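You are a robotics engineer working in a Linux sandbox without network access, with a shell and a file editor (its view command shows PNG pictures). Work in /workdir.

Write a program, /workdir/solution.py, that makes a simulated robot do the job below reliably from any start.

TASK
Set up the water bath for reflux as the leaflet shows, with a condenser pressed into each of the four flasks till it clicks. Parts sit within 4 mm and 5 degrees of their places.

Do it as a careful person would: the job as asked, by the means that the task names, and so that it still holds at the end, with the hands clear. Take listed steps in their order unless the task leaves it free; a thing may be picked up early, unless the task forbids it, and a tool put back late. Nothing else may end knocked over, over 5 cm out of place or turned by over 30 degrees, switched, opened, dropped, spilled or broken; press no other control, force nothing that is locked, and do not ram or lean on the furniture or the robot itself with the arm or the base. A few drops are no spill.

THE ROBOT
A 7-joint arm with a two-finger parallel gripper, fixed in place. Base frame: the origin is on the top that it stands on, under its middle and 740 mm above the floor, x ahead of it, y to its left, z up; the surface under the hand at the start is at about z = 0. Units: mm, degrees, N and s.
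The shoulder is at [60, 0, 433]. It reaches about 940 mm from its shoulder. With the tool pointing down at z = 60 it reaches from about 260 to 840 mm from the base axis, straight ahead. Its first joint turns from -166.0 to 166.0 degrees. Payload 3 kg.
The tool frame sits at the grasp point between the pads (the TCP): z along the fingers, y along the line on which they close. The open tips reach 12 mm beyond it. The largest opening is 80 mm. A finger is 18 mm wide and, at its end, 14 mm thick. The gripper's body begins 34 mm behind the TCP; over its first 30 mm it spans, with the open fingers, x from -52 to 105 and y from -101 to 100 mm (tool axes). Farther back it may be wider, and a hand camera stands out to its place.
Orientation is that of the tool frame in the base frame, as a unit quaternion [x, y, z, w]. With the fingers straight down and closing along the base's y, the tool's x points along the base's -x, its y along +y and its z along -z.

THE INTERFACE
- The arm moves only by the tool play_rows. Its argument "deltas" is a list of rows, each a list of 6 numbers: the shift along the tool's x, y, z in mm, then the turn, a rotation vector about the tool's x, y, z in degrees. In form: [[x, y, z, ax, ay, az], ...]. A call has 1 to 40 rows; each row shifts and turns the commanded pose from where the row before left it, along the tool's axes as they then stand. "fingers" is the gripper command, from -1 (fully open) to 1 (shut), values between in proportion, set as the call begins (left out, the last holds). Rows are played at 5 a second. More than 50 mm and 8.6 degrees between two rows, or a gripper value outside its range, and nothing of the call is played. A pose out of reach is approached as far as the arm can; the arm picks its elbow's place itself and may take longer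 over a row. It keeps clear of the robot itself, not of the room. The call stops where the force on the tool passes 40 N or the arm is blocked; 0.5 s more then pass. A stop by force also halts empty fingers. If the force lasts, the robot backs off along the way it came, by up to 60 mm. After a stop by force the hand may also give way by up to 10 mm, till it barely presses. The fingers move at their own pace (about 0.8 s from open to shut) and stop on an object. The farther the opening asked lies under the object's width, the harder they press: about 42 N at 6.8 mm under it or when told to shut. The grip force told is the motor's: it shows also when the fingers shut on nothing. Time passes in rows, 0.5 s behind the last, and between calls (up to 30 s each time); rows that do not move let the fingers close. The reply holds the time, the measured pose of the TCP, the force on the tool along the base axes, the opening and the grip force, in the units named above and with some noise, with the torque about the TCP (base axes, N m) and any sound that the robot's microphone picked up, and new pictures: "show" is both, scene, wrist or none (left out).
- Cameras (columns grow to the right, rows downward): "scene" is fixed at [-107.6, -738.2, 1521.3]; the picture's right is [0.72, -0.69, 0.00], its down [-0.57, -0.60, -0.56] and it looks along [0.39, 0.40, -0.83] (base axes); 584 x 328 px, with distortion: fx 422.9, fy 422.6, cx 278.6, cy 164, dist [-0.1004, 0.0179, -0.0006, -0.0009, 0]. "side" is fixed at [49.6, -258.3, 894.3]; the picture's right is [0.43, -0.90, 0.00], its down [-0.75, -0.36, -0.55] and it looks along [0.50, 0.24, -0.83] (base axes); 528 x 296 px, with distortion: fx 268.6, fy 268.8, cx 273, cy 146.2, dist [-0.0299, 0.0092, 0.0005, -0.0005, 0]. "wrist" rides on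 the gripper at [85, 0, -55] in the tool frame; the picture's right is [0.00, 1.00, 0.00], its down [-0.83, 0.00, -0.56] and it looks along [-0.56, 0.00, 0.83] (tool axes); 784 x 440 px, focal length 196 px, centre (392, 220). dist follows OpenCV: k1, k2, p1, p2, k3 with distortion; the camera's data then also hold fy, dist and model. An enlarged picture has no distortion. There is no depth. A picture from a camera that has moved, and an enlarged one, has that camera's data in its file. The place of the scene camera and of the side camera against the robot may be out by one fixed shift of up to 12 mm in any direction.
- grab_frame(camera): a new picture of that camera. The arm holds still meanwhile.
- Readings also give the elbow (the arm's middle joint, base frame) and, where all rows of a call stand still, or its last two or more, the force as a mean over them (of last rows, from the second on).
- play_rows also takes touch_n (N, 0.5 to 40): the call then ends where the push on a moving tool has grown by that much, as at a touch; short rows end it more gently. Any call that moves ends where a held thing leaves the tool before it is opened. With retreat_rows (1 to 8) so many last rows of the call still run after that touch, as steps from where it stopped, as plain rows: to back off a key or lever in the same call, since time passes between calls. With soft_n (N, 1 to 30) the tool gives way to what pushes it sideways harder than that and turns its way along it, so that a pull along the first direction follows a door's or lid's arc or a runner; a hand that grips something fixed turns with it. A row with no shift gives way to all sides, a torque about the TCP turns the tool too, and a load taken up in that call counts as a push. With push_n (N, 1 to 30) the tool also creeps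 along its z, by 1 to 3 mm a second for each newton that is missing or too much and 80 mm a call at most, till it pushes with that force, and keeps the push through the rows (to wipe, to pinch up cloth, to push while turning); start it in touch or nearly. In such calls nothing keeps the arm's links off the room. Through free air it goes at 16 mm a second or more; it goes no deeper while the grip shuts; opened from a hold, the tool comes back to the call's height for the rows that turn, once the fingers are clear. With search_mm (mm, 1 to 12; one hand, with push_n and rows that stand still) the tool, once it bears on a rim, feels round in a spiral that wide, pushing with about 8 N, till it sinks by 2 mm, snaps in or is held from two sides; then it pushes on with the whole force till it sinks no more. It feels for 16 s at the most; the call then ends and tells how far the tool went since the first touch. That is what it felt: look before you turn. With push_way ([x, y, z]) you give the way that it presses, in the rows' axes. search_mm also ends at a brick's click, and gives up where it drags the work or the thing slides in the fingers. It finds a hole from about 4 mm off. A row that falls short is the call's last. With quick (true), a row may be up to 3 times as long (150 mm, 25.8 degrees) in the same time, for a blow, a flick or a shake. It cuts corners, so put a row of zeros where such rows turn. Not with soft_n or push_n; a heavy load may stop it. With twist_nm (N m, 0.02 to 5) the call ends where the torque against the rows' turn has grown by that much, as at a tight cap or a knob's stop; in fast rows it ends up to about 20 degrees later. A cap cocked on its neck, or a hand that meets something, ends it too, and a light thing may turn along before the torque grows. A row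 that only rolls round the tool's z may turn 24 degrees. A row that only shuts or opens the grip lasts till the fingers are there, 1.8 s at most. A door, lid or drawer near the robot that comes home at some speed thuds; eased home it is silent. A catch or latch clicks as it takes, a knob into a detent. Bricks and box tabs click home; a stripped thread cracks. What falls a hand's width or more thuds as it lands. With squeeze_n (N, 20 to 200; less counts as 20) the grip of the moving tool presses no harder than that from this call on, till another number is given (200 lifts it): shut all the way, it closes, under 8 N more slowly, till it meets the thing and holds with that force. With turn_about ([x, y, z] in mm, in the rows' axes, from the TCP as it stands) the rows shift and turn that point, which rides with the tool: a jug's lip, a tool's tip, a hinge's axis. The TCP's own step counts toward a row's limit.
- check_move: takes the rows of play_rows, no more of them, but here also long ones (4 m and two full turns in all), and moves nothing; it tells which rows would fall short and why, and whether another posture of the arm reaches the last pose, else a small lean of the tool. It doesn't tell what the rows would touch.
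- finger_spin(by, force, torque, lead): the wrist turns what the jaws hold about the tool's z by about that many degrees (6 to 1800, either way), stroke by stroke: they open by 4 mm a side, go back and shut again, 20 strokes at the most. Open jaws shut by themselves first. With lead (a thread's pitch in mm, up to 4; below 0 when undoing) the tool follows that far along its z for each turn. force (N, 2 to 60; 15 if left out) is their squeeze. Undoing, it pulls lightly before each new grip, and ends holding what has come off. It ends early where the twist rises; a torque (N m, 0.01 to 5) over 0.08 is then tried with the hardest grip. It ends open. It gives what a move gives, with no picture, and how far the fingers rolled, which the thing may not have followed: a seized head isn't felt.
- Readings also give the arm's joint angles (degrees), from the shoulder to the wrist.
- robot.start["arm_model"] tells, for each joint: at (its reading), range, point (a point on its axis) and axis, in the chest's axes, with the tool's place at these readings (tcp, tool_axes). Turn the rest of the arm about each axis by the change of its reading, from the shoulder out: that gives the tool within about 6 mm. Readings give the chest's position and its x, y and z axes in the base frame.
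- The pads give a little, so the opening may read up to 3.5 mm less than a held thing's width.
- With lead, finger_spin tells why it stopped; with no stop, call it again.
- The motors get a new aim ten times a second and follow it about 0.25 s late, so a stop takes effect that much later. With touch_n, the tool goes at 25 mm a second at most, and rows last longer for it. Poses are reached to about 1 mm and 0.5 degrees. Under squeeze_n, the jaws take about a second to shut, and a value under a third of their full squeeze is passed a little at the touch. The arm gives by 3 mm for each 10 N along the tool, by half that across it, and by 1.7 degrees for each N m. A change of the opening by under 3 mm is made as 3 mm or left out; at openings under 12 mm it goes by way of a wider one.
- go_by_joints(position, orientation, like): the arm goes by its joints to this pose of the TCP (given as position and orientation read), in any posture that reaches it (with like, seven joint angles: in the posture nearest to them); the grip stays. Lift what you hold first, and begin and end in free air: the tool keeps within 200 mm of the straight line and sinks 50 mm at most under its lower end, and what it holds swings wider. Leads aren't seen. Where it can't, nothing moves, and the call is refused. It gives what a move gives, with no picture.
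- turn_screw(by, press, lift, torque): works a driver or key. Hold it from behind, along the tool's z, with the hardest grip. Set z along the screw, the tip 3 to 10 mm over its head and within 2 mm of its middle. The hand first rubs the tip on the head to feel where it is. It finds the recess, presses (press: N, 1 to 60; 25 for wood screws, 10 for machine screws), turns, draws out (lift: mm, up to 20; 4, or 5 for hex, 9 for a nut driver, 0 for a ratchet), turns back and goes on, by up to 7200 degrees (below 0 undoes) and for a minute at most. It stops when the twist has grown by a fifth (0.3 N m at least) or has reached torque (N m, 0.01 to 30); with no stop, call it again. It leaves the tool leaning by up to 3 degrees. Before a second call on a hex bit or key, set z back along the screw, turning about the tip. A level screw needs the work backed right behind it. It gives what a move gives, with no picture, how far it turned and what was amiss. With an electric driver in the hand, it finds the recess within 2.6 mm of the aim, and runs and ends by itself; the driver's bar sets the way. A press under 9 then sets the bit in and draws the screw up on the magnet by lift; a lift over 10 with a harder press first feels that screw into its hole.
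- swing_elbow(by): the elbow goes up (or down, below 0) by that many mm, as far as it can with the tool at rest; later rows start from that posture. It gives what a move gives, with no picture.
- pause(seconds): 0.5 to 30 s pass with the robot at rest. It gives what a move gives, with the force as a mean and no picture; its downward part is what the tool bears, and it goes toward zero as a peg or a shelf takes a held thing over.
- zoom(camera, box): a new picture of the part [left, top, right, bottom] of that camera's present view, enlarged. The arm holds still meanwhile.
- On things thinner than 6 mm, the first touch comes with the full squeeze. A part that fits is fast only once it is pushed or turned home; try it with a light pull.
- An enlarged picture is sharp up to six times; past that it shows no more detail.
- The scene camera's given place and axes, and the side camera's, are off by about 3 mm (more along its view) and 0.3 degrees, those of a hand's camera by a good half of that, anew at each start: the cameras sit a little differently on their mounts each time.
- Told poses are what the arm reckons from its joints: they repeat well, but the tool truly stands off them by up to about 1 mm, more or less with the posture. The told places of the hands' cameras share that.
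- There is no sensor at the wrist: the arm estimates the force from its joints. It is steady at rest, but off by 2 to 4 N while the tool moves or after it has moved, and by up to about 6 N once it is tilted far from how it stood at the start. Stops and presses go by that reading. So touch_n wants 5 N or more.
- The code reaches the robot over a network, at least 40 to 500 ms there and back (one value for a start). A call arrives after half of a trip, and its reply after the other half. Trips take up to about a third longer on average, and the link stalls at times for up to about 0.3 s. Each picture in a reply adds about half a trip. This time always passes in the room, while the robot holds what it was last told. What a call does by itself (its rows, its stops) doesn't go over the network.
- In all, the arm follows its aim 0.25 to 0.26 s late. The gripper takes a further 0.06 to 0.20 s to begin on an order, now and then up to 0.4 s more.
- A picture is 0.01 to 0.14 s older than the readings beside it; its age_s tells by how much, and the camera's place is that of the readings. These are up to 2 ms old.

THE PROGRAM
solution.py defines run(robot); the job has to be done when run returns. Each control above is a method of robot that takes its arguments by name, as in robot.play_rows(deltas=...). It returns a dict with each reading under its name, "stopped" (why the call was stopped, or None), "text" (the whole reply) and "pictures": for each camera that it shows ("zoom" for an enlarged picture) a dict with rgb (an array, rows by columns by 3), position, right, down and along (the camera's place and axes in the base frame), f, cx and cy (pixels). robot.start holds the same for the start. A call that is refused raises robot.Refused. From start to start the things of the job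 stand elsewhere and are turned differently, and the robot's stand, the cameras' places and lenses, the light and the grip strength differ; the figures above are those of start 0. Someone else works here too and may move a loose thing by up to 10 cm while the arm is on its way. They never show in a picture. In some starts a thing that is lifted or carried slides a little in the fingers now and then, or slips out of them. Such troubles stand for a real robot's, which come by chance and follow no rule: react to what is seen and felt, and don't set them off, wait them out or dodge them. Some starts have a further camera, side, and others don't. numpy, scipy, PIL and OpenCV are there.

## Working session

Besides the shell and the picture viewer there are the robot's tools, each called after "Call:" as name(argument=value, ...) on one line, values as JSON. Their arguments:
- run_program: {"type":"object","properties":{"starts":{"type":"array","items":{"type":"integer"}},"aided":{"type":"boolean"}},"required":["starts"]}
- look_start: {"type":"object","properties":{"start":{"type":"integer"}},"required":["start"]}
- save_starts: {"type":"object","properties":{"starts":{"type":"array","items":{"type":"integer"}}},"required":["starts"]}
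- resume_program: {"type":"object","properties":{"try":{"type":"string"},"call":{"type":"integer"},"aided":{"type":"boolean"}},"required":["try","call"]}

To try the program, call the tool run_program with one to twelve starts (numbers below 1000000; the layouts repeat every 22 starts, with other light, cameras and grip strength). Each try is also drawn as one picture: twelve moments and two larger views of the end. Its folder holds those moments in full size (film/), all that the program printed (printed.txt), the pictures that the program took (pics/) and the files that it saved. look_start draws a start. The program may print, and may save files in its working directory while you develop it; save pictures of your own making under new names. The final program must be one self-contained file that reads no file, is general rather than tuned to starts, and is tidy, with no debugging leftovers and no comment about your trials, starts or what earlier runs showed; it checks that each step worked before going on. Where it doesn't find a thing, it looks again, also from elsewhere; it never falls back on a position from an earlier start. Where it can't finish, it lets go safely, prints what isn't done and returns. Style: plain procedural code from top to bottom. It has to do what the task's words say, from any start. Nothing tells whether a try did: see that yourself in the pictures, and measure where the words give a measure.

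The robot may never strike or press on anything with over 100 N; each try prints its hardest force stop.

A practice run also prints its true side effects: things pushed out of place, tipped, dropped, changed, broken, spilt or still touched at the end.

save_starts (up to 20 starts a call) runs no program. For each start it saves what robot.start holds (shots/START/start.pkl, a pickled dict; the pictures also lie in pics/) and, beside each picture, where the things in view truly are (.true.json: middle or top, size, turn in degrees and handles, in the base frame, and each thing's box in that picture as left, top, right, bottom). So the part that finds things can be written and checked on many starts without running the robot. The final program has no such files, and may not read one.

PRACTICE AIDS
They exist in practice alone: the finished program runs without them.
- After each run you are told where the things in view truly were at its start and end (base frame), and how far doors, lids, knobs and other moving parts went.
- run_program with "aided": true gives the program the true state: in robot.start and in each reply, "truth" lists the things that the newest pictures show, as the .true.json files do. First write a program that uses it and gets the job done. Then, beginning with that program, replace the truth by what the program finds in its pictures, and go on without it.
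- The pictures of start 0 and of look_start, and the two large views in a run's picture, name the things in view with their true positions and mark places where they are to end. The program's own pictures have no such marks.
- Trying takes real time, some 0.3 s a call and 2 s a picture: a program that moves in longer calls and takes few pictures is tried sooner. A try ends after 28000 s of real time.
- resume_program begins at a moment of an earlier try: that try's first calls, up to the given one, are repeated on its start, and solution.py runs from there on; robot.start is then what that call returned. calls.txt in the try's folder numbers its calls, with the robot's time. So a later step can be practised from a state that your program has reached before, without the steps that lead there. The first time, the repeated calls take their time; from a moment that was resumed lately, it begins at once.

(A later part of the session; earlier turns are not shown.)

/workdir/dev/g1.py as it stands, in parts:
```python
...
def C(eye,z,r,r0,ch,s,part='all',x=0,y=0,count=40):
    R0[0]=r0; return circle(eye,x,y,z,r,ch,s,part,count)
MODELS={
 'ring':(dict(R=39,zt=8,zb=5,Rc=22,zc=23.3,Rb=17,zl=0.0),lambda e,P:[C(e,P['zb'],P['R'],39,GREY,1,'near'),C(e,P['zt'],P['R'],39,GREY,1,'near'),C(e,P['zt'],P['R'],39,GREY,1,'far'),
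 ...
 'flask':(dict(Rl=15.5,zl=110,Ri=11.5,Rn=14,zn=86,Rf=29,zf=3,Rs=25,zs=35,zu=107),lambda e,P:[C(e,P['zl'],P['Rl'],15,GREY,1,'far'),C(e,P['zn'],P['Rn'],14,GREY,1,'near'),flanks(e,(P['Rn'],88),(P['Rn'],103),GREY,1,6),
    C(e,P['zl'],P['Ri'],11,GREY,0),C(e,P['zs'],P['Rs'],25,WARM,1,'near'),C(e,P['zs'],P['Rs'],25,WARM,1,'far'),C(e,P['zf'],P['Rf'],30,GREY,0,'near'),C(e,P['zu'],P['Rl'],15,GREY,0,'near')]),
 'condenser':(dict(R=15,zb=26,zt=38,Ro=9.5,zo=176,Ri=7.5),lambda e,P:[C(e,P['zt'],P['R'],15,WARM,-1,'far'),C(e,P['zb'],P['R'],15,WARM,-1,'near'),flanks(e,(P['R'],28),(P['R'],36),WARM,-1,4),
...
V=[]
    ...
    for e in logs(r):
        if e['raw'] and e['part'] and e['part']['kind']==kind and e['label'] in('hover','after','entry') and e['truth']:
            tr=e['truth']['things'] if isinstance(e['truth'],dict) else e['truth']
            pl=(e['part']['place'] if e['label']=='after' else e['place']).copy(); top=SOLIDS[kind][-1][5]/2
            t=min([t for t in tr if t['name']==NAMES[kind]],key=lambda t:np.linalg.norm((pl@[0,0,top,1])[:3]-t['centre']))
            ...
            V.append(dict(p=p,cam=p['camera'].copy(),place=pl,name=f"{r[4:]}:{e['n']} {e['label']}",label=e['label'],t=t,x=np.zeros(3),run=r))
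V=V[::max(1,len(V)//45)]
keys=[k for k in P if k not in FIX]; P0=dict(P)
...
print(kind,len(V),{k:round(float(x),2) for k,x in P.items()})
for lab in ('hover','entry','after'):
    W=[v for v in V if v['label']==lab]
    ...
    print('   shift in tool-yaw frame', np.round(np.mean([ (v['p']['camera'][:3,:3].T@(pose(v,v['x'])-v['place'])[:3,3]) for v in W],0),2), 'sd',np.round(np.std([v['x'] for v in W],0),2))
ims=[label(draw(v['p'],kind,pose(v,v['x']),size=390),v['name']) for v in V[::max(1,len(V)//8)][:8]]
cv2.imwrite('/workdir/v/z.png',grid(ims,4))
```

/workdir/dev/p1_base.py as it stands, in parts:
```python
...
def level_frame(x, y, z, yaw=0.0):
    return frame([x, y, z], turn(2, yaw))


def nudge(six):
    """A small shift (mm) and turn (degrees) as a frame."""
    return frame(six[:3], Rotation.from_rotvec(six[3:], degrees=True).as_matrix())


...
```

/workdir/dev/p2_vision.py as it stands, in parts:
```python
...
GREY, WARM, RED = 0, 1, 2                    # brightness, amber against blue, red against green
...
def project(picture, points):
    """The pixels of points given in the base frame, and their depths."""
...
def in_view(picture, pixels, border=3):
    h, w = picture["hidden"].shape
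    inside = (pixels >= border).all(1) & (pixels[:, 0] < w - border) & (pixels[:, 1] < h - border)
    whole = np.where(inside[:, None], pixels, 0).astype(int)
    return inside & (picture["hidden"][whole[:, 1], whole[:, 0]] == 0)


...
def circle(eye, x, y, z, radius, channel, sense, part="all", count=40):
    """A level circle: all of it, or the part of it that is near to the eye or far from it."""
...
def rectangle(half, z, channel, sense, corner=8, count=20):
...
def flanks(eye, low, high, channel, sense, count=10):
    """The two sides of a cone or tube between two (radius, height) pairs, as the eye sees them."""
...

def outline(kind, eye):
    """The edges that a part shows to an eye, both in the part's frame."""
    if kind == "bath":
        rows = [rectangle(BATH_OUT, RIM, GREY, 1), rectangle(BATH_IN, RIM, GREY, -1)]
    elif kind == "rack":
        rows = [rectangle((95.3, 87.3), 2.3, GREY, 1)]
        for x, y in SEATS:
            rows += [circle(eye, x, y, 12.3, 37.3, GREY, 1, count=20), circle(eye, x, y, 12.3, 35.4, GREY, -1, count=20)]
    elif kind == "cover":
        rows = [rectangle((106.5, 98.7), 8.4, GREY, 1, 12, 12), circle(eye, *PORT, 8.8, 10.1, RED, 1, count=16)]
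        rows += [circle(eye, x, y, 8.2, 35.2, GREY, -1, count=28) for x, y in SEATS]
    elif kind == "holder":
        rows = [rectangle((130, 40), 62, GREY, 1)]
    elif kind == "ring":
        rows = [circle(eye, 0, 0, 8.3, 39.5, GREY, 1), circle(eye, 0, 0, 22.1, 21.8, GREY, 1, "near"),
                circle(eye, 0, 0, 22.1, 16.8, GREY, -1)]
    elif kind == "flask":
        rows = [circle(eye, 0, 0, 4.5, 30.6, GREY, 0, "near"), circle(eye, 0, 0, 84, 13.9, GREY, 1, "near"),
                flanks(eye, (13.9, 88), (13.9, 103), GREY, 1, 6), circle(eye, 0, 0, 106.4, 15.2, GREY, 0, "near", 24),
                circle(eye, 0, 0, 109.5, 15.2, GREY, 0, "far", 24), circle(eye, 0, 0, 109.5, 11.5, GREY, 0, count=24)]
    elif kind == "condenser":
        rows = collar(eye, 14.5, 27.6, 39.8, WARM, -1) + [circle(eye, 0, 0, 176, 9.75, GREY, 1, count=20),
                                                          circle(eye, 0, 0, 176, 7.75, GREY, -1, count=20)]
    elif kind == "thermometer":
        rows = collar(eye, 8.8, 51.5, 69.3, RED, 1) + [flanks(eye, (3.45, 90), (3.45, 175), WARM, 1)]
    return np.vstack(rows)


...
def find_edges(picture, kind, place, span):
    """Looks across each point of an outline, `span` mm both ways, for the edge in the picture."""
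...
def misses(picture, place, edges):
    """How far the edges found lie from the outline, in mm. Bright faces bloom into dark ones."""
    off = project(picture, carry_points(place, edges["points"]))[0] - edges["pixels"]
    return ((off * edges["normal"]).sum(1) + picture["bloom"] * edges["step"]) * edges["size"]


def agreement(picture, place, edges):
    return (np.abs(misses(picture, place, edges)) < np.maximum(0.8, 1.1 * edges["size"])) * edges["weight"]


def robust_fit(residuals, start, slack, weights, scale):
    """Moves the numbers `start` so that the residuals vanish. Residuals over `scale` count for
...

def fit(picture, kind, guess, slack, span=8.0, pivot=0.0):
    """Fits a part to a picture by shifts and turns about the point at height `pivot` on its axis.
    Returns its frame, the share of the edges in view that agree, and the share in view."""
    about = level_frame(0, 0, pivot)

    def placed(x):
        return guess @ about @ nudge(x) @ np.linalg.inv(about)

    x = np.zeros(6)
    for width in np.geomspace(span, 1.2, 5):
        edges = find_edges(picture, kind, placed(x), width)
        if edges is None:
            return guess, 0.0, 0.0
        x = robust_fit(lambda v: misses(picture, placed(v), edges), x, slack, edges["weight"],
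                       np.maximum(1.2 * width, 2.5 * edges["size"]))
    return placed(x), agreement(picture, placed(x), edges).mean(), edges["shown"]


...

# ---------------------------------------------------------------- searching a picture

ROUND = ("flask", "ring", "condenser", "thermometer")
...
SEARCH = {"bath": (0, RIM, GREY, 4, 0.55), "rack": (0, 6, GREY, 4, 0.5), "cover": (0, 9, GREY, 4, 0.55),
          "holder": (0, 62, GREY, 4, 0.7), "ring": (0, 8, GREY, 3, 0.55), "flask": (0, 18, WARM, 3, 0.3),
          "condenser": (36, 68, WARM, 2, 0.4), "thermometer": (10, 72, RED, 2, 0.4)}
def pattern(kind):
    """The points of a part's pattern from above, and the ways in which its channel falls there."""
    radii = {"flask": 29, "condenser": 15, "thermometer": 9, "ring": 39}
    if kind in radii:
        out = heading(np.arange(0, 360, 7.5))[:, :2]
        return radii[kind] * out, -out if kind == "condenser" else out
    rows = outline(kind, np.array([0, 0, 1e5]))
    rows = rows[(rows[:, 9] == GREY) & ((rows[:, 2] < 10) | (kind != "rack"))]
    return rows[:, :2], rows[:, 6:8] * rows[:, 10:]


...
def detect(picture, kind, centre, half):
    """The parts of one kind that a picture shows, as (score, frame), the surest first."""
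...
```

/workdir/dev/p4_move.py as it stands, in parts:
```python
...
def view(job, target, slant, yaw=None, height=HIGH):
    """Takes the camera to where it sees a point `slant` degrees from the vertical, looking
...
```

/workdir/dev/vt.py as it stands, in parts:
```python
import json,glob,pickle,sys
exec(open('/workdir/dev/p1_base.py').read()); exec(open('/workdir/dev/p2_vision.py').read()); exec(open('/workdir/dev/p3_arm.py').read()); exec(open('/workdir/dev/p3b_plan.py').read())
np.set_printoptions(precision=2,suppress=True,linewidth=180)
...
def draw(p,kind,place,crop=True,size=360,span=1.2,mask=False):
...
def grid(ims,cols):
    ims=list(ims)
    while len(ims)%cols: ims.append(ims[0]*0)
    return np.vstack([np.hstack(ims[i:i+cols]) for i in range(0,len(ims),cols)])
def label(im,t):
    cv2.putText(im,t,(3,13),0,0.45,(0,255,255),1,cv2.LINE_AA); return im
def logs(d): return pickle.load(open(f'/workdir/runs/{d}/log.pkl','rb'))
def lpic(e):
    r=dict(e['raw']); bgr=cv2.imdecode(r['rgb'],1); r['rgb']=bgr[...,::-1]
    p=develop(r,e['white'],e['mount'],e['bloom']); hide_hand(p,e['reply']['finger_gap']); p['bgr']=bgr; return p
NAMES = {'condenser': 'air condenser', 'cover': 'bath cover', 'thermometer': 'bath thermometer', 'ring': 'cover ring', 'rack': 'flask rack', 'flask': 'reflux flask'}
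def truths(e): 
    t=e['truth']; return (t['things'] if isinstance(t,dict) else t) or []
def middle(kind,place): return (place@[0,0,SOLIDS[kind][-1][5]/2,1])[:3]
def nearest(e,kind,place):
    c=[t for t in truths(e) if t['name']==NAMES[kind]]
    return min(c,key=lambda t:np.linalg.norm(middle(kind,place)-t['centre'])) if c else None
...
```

View /workdir/v/z.png

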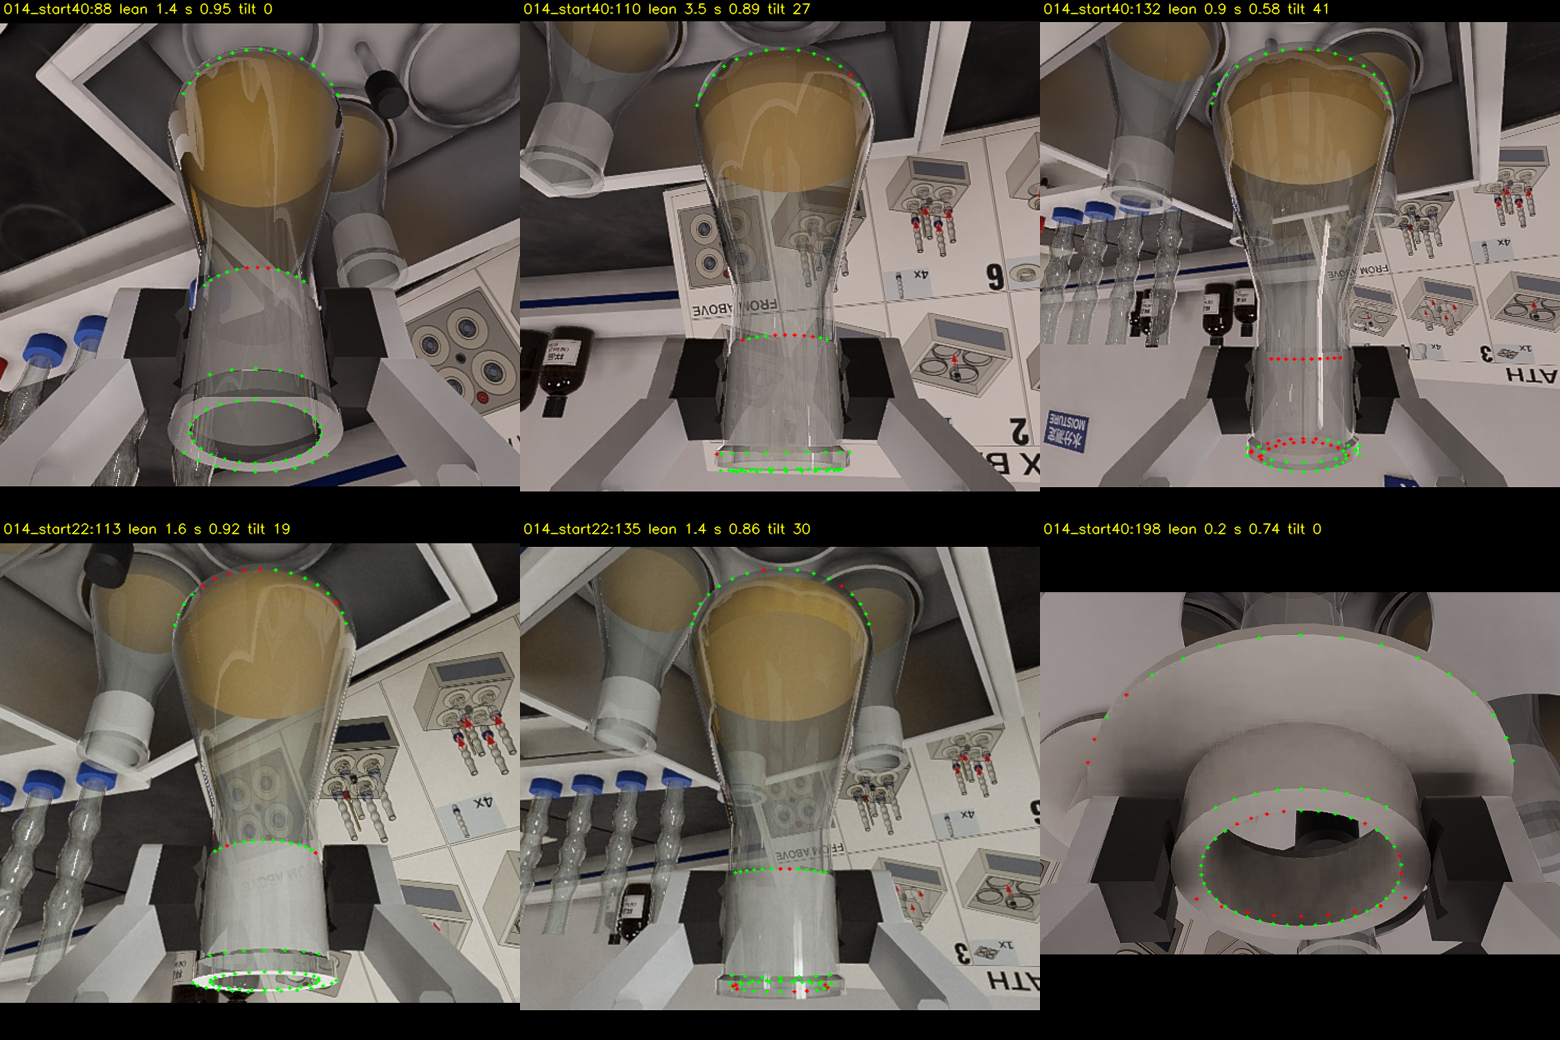

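```bash
cd /workdir; python3 - <<'EOF'
s=open('dev/g1.py').read()
s=s.replace("MODELS={","""def bead(eye,z,R,r,ch,s):
    rows=C(eye,z,R,28,ch,s,'near'); n=np.cross(rows[:,3:6],eye-rows[:,:3]); n/=np.linalg.norm(n,axis=1,keepdims=True); n*=np.sign((n*rows[:,6:9]).sum(1))[:,None]
    rows[:,:3]+=r*n; return rows
MODELS={""")
s=s.replace("C(e,P['zf'],P['Rf'],30,GREY,0,'near')","bead(e,P['zf'],P['Rf'],P['rb'],GREY,0),C(e,P['zs'],P['Rs'],25,GREY,1,'near')").replace("zu=107","zu=106.4,rb=5")
s=s.replace("in('hover','after','entry')","in('hover','after','entry','hand')").replace("(e['part']['place'] if e['label']=='after'","(e['part']['place'] if e['label'] in('after','hand')").replace("for lab in ('hover','entry','after')","for lab in ('hover','hand','entry','after')").replace("len(V)//45","len(V)//70")
s=s.replace("for v in V[::max(1,len(V)//8)][:8]","for v in [v for v in V if v['label']=='hand'][-8:]")
open('dev/g1.py','w').write(s)
EOF
python3 dev/g1.py flask '!dz' zf=5.5 Rf=26 zs=17.8 Rs=28 zn=84 Rl=15.3
```

```text
flask 53 {'Rl': 15.28, 'zl': 109.2, 'Ri': 11.53, 'Rn': 13.92, 'zn': 83.58, 'Rf': 26.11, 'zf': 6.19, 'Rs': 28.05, 'zs': 17.55, 'zu': 106.14, 'rb': 4.85, 'dz': 0.0}
hover 15 agree by group [0.85, 0.95, 0.96, 0.81, 0.32, 0.3, 0.96, 0.57, 0.87]
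   shift in tool-yaw frame [-0.02  0.56  0.48] sd [0.45 0.43 0.  ]
hand 11 agree by group [0.75, 0.89, 0.89, 0.13, 0.45, 0.71, 0.17, 0.91]
   shift in tool-yaw frame [-0.25 -0.08 -0.14] sd [0.5 0.5 0. ]
entry 12 agree by group [0.5, 0.83, 0.8, 0.41, 0.33, 0.76, 0.63, 0.74]
   shift in tool-yaw frame [-0.19 -0.06 -0.15] sd [0.52 0.47 0.  ]
after 15 agree by group [0.81, 0.89, 0.83, 0.9, 0.27, 0.22, 0.78, 0.47, 0.87]
   shift in tool-yaw frame [-0.41  0.44  0.36] sd [0.81 0.58 0.  ]
```

View /workdir/v/z.png

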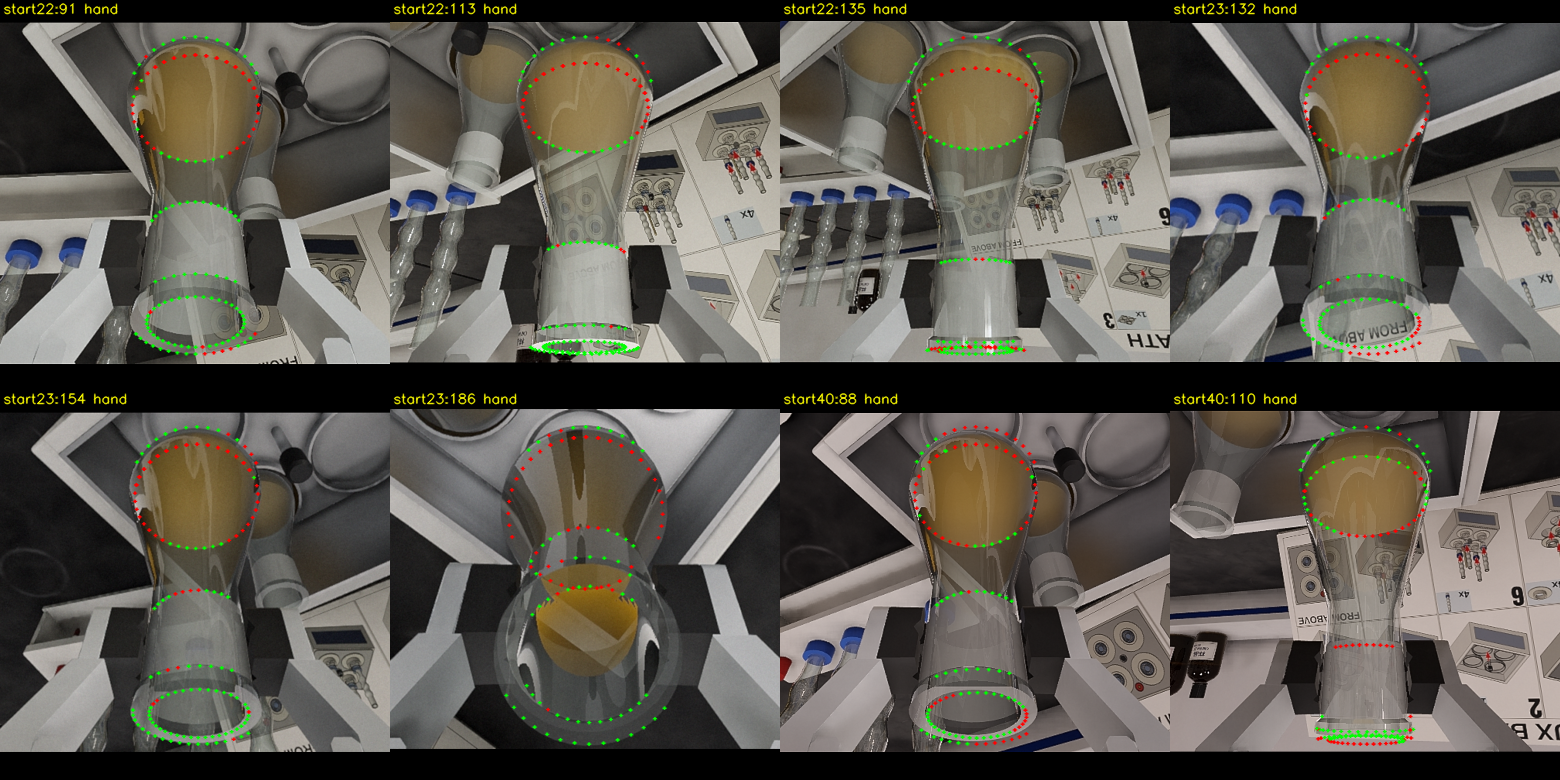

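```bash
cd /workdir; cat > dev/g4.py <<'EOF'
exec(open('/workdir/dev/vt.py').read())
ims=[]
for r in ('014_start40','013_start5','014_start22','014_start33'):
    L=[e for e in logs(r) if e['label']=='stock' and any(t['kind']=='holder' for t in e['things'])]
    last=None
    for e in L:
        h=[t for t in e['things'] if t['kind']=='holder'][-1]
        if last is not None and np.allclose(last,h['place']): continue
        last=h['place']; p=lpic(e)
        errs=[(middle(t['kind'],t['place'])-nearest(e,t['kind'],t['place'])['centre']).round(1)[:2].tolist() for t in e['things'] if 'slot' in t and nearest(e,t['kind'],t['place'])]
        print(r,e['n'],errs[:1],errs[-1:])
        if r=='014_start40' and e['n']>260 or e is L[0]: ims.append(label(draw(p,'holder',h['place'],size=520),r+' %d'%e['n']))
cv2.imwrite('/workdir/v/z.png',grid(ims[:6],3))
EOF
rm -f v/z.png; python3 dev/g4.py
```

```text
014_start40 28 [[0.5, -0.9]] [[0.7, -0.3]]
014_start40 56 [[-0.2, -1.8]] [[-0.0, -1.0]]
014_start40 78 [[0.5, -0.9]] [[0.3, 0.3]]
014_start40 100 [[1.6, -0.2]] [[1.6, 0.7]]
014_start40 267 [[3.4, -2.7]] [[3.4, -1.8]]
014_start40 289 [[4.0, -5.8]] [[4.1, -4.7]]
013_start5 259 [[-1.3, -3.2]] [[-0.8, -3.8]]
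013_start5 262 [[-0.7, -2.0]] [[-0.1, -2.5]]
013_start5 284 [[-2.7, -1.6]] [[-3.2, -2.4]]
013_start5 308 [[-0.5, -1.3]] [[-1.2, -2.4]]
013_start5 332 [[-1.4, -1.7]] [[-2.2, -2.2]]
013_start5 356 [[-2.1, -2.4]] [[-2.1, -2.4]]
014_start22 28 [[0.7, -1.8]] [[1.5, -1.5]]
014_start22 59 [[0.2, -1.2]] [[1.1, -0.7]]
014_start22 81 [[0.7, -1.1]] [[1.5, -1.0]]
014_start22 125 [[0.4, -0.9]] [[1.2, -0.6]]
014_start22 227 [[-0.1, -0.8]] [[0.7, -0.6]]
014_start22 263 [[-0.1, -1.0]] [[0.8, -0.7]]
014_start22 299 [[-0.1, -0.7]] [[0.8, -0.3]]
014_start33 28 [[0.8, -0.7]] [[1.2, -0.7]]
014_start33 75 [[0.3, -1.0]] [[1.0, -1.1]]
014_start33 84 [[-0.1, -1.3]] [[-0.2, -1.4]]
014_start33 104 [[0.2, -0.4]] [[0.9, -0.4]]
014_start33 113 [[-0.3, -0.8]] [[0.3, -0.8]]
014_start33 122 [[1.5, -1.2]] [[2.2, -1.3]]
```

View /workdir/v/z.png

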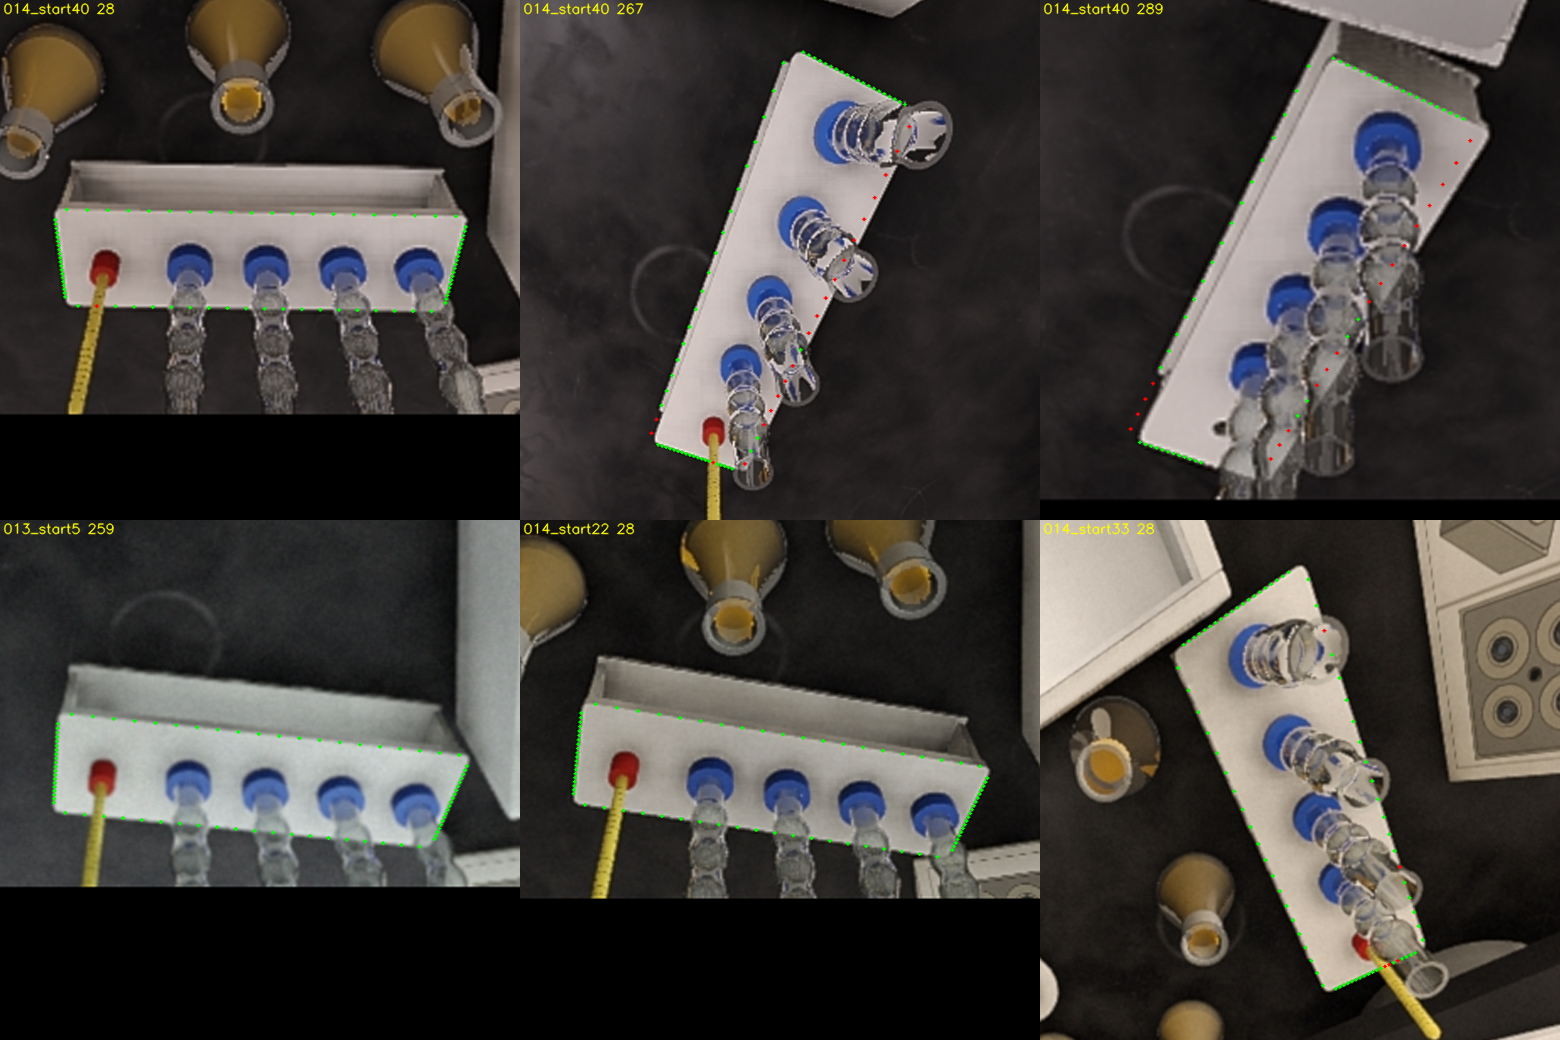

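```bash
cd /workdir; python3 - <<'EOF'
s=open('dev/p2_vision.py').read()
s=s.replace('''def outline(kind, eye):''','''def rounded(eye, rows, radius):
    """The outline of a rounded edge whose core runs along the given rows."""
    out = np.cross(rows[:, 3:6], eye - rows[:, :3])
    out *= (np.sign((out * rows[:, 6:9]).sum(1)) / np.linalg.norm(out, axis=1))[:, None]
    return np.c_[rows[:, :3] + radius * out, rows[:, 3:]]


def facing(eye, rows):
    return rows[((eye - rows[:, :3]) * rows[:, 6:9]).sum(1) > 0]


def outline(kind, eye):''')
s=s.replace('''        rows = [rectangle((130, 40), 62, GREY, 1)]''','''        rows = [rectangle((130, 40), 62, GREY, 1), facing(eye, rectangle((130, 40), 1, GREY, 1, count=10))]''')
a=s.index('        rows = [circle(eye, 0, 0, 4.5, 30.6'); b=s.index('    elif kind == "condenser":\n        rows = collar')
s=s[:a]+'''        rows = [rounded(eye, circle(eye, 0, 0, 6.2, 26.1, GREY, 0, "near"), 4.9), circle(eye, 0, 0, 17.6, 28, WARM, 1, "far", 16),
                circle(eye, 0, 0, 83.6, 13.9, GREY, 1, "near"), flanks(eye, (13.9, 88), (13.9, 103), GREY, 1, 6),
                circle(eye, 0, 0, 106.1, 15.3, GREY, 0, "near", 24), circle(eye, 0, 0, 109.2, 15.3, GREY, 0, "far", 24),
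                circle(eye, 0, 0, 109.2, 11.5, GREY, 0, count=24)]
'''+s[b:]
a=s.index('def fit(picture'); b=s.index('# ---------------------------------------------------------------- searching a picture')
s=s[:a]+'''def fit(picture, kind, guess, slack, span, about=None, start=np.zeros(6)):
    """Fits a part to a picture by shifts and turns in the axes of the frame `about`, beginning
    with `start`. Returns its frame, the share of the edges in view that agree, and the share in view."""
    about = guess if about is None else about
    begun = nudge(start) @ np.linalg.inv(about) @ guess

    def placed(x):
        return about @ nudge(x) @ begun

    x = np.zeros(6)
    for width in np.geomspace(span, 1.2, 5):
        edges = find_edges(picture, kind, placed(x), width)
        if edges is None:
            return guess, 0.0, 0.0
        x = robust_fit(lambda v: misses(picture, placed(v), edges), x, slack, edges["weight"],
                       np.maximum(1.2 * width, 2.5 * edges["size"]))
    return placed(x), agreement(picture, placed(x), edges).mean(), edges["shown"]


def best_fit(picture, kind, guess, slack, starts, about=None):
    """The best of the fits from several starts. Of two that are about as good, the one nearer the guess wins."""
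    best, merit = None, -np.inf
    for start in starts:
        found = fit(picture, kind, guess, slack, 4.5, about, np.array(start, float))
        if found[1] - 0.004 * np.abs(start).sum() > merit:
            best, merit = found, found[1] - 0.004 * np.abs(start).sum()
        if merit > 0.9:
            break
    return best


def refine(picture, kind, guess, span=8.0):
    """Fits a part that stands upright at a known height."""
    return fit(picture, kind, guess, [15, 15, 0, 0, 0, 0 if kind in ROUND else 6], span)


def locate(picture, kind, guess):
    """Finds a part that stands upright within about a centimetre of a guess."""
    starts = [(x, y, 0, 0, 0, 0) for x, y in ((0, 0), (6, 0), (-6, 0), (0, 6), (0, -6))]
    return best_fit(picture, kind, guess, [10, 10, 0, 0, 0, 0 if kind in ROUND else 4], starts)


def locate_leaning(picture, kind, guess):
    """Finds a part near a guess that may also lean, or stand higher."""
    upright = locate(picture, kind, guess)
    starts = [(0, 0, z, x, y, 0) for z in (0, 4) for x, y in ((0, 0), (4, 0), (-4, 0), (0, 4), (0, -4))]
    leaning = best_fit(picture, kind, guess, [5, 5, 5, 4, 4, 0 if kind in ROUND else 4], starts)
    return leaning if leaning[1] > upright[1] + (0.1 if kind in ROUND else -0.03) else upright


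def locate_held(picture, kind, guess, jaws):
    """Finds a part in the hand. It may have slid down, turned, or swung about the jaws' line, the y axis of `jaws`."""
    spin = 0 if kind in ROUND else 4
    starts = [(0, 0, z, 0, swing, yaw) for swing in (0, 5, -5, 11, -11, 18, -18) for z in (0, -6) for yaw in {0, spin, -spin}]
    swung = best_fit(picture, kind, guess, [3, 1, 3, 1, 3, spin], starts, jaws)
    if kind != "flask":
        return swung
    slid = best_fit(picture, kind, guess, [3, 1, 3, 0, 0, 0], starts[:2], jaws)
    return swung if swung[1] > slid[1] + 0.12 else slid


'''+s[b:]
s=s.replace('''        if kind == "holder":
            place = max(''','''        if kind == "holder":
            place, score, shown = locate(picture, kind, place)
            place = max(''')
s=s.replace('''    rows = rows[(rows[:, 9] == GREY) & ((rows[:, 2] < 10) | (kind != "rack"))]''','''    rows = rows[(rows[:, 9] == GREY) & ((rows[:, 2] < 10) | (kind != "rack"))]''')
open('dev/p2_vision.py','w').write(s)
EOF
cat > dev/g5.py <<'EOF'
exec(open('/workdir/dev/vt.py').read())
import time
# detection scores on the logged stock pictures
R={}
for d in sorted(glob.glob('/workdir/runs/01[134]_*/log.pkl')):
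    r=d.split('/')[-2]
    for e in [e for e in logs(r) if e['label']=='stock'][:9:2]:
        p=lpic(e)
        for kind in ('rack','cover','flask','ring','holder'):
            S=dict(SEARCH); SEARCH[kind]=SEARCH[kind][:4]+(0.1,)
            found=detect(p,kind,e['centre'],e['half']); SEARCH.update(S)
            if kind=='holder':
                for s,pl in found:
                    t=nearest(e,'condenser',pl@level_frame(-105,0,36)); d=np.linalg.norm(middle('condenser',pl@level_frame(-105,0,36))-t['centre']) if t else 99
                    R.setdefault(kind,[[],[],[]])[int(d>8)].append((round(s,2),round(d,1)) if d<=8 else round(s,2))
                continue
            T=[t for t in truths(e) if t['name']==NAMES[kind] and t['foot_top_z'][0]<2]
            for s,pl in found:
                d=min([np.linalg.norm(middle(kind,pl)-t['centre']) for t in T]+[99])
                R.setdefault(kind,[[],[],[]])[int(d>6)].append(round(s,2))
            for t in T:
                c=np.array(t['centre'],float); px=project(p,c[None])[0]
                if np.abs(c[:2]-e['centre'][:2]).max()<150 and in_view(p,px)[0] and not any(np.linalg.norm(middle(kind,pl)-c)<6 for s,pl in found): R.setdefault(kind,[[],[],[]])[2].append((r[4:],e['n']))
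for k,(a,b,c) in R.items():
    print(k,'true',len(a),np.array(sorted(a)[:14]).tolist(),'\n   false',len(b),np.array(sorted(b)[::-1][:14]).tolist(),'\n   missed',c)
EOF
time python3 dev/g5.py
```

```text
rack true 10 [0.69, 0.72, 0.75, 0.78, 0.82, 0.83, 0.86, 0.88, 0.9, 0.93] 
   false 77 [0.46, 0.35, 0.3, 0.28, 0.27, 0.27, 0.26, 0.26, 0.26, 0.26, 0.26, 0.26, 0.26, 0.26] 
   missed []
cover true 22 [0.81, 0.95, 0.96, 0.97, 0.97, 0.97, 0.98, 0.98, 0.98, 0.99, 0.99, 0.99, 1.0, 1.0] 
   false 47 [0.43, 0.41, 0.35, 0.3, 0.3, 0.28, 0.27, 0.26, 0.24, 0.24, 0.23, 0.23, 0.23, 0.23] 
   missed []
flask true 34 [0.31, 0.34, 0.57, 0.6, 0.6, 0.62, 0.66, 0.66, 0.68, 0.68, 0.71, 0.77, 0.77, 0.78] 
   false 115 [0.54, 0.47, 0.43, 0.42, 0.41, 0.41, 0.4, 0.38, 0.37, 0.37, 0.35, 0.35, 0.35, 0.34] 
   missed [('start33', 67), ('start33', 75)]
ring true 62 [0.35, 0.45, 0.47, 0.56, 0.61, 0.64, 0.73, 0.79, 0.88, 0.89, 0.89, 0.91, 0.91, 0.94] 
   false 180 [0.4, 0.39, 0.38, 0.31, 0.31, 0.29, 0.28, 0.28, 0.28, 0.27, 0.27, 0.27, 0.27, 0.26] 
   missed []
holder true 10 [[0.8, 0.9], [0.86, 1.6], [0.91, 0.9], [0.91, 2.9], [0.93, 1.2], [0.94, 2.1], [0.95, 1.4], [0.96, 2.0], [0.97, 1.5], [0.99, 2.8]] 
   false 10 [1.0, 0.98, 0.49, 0.47, 0.47, 0.44, 0.26, 0.19, 0.19, 0.16] 
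   missed []
real	0m47.365s
user	0m47.364s
sys	0m0.112s
```

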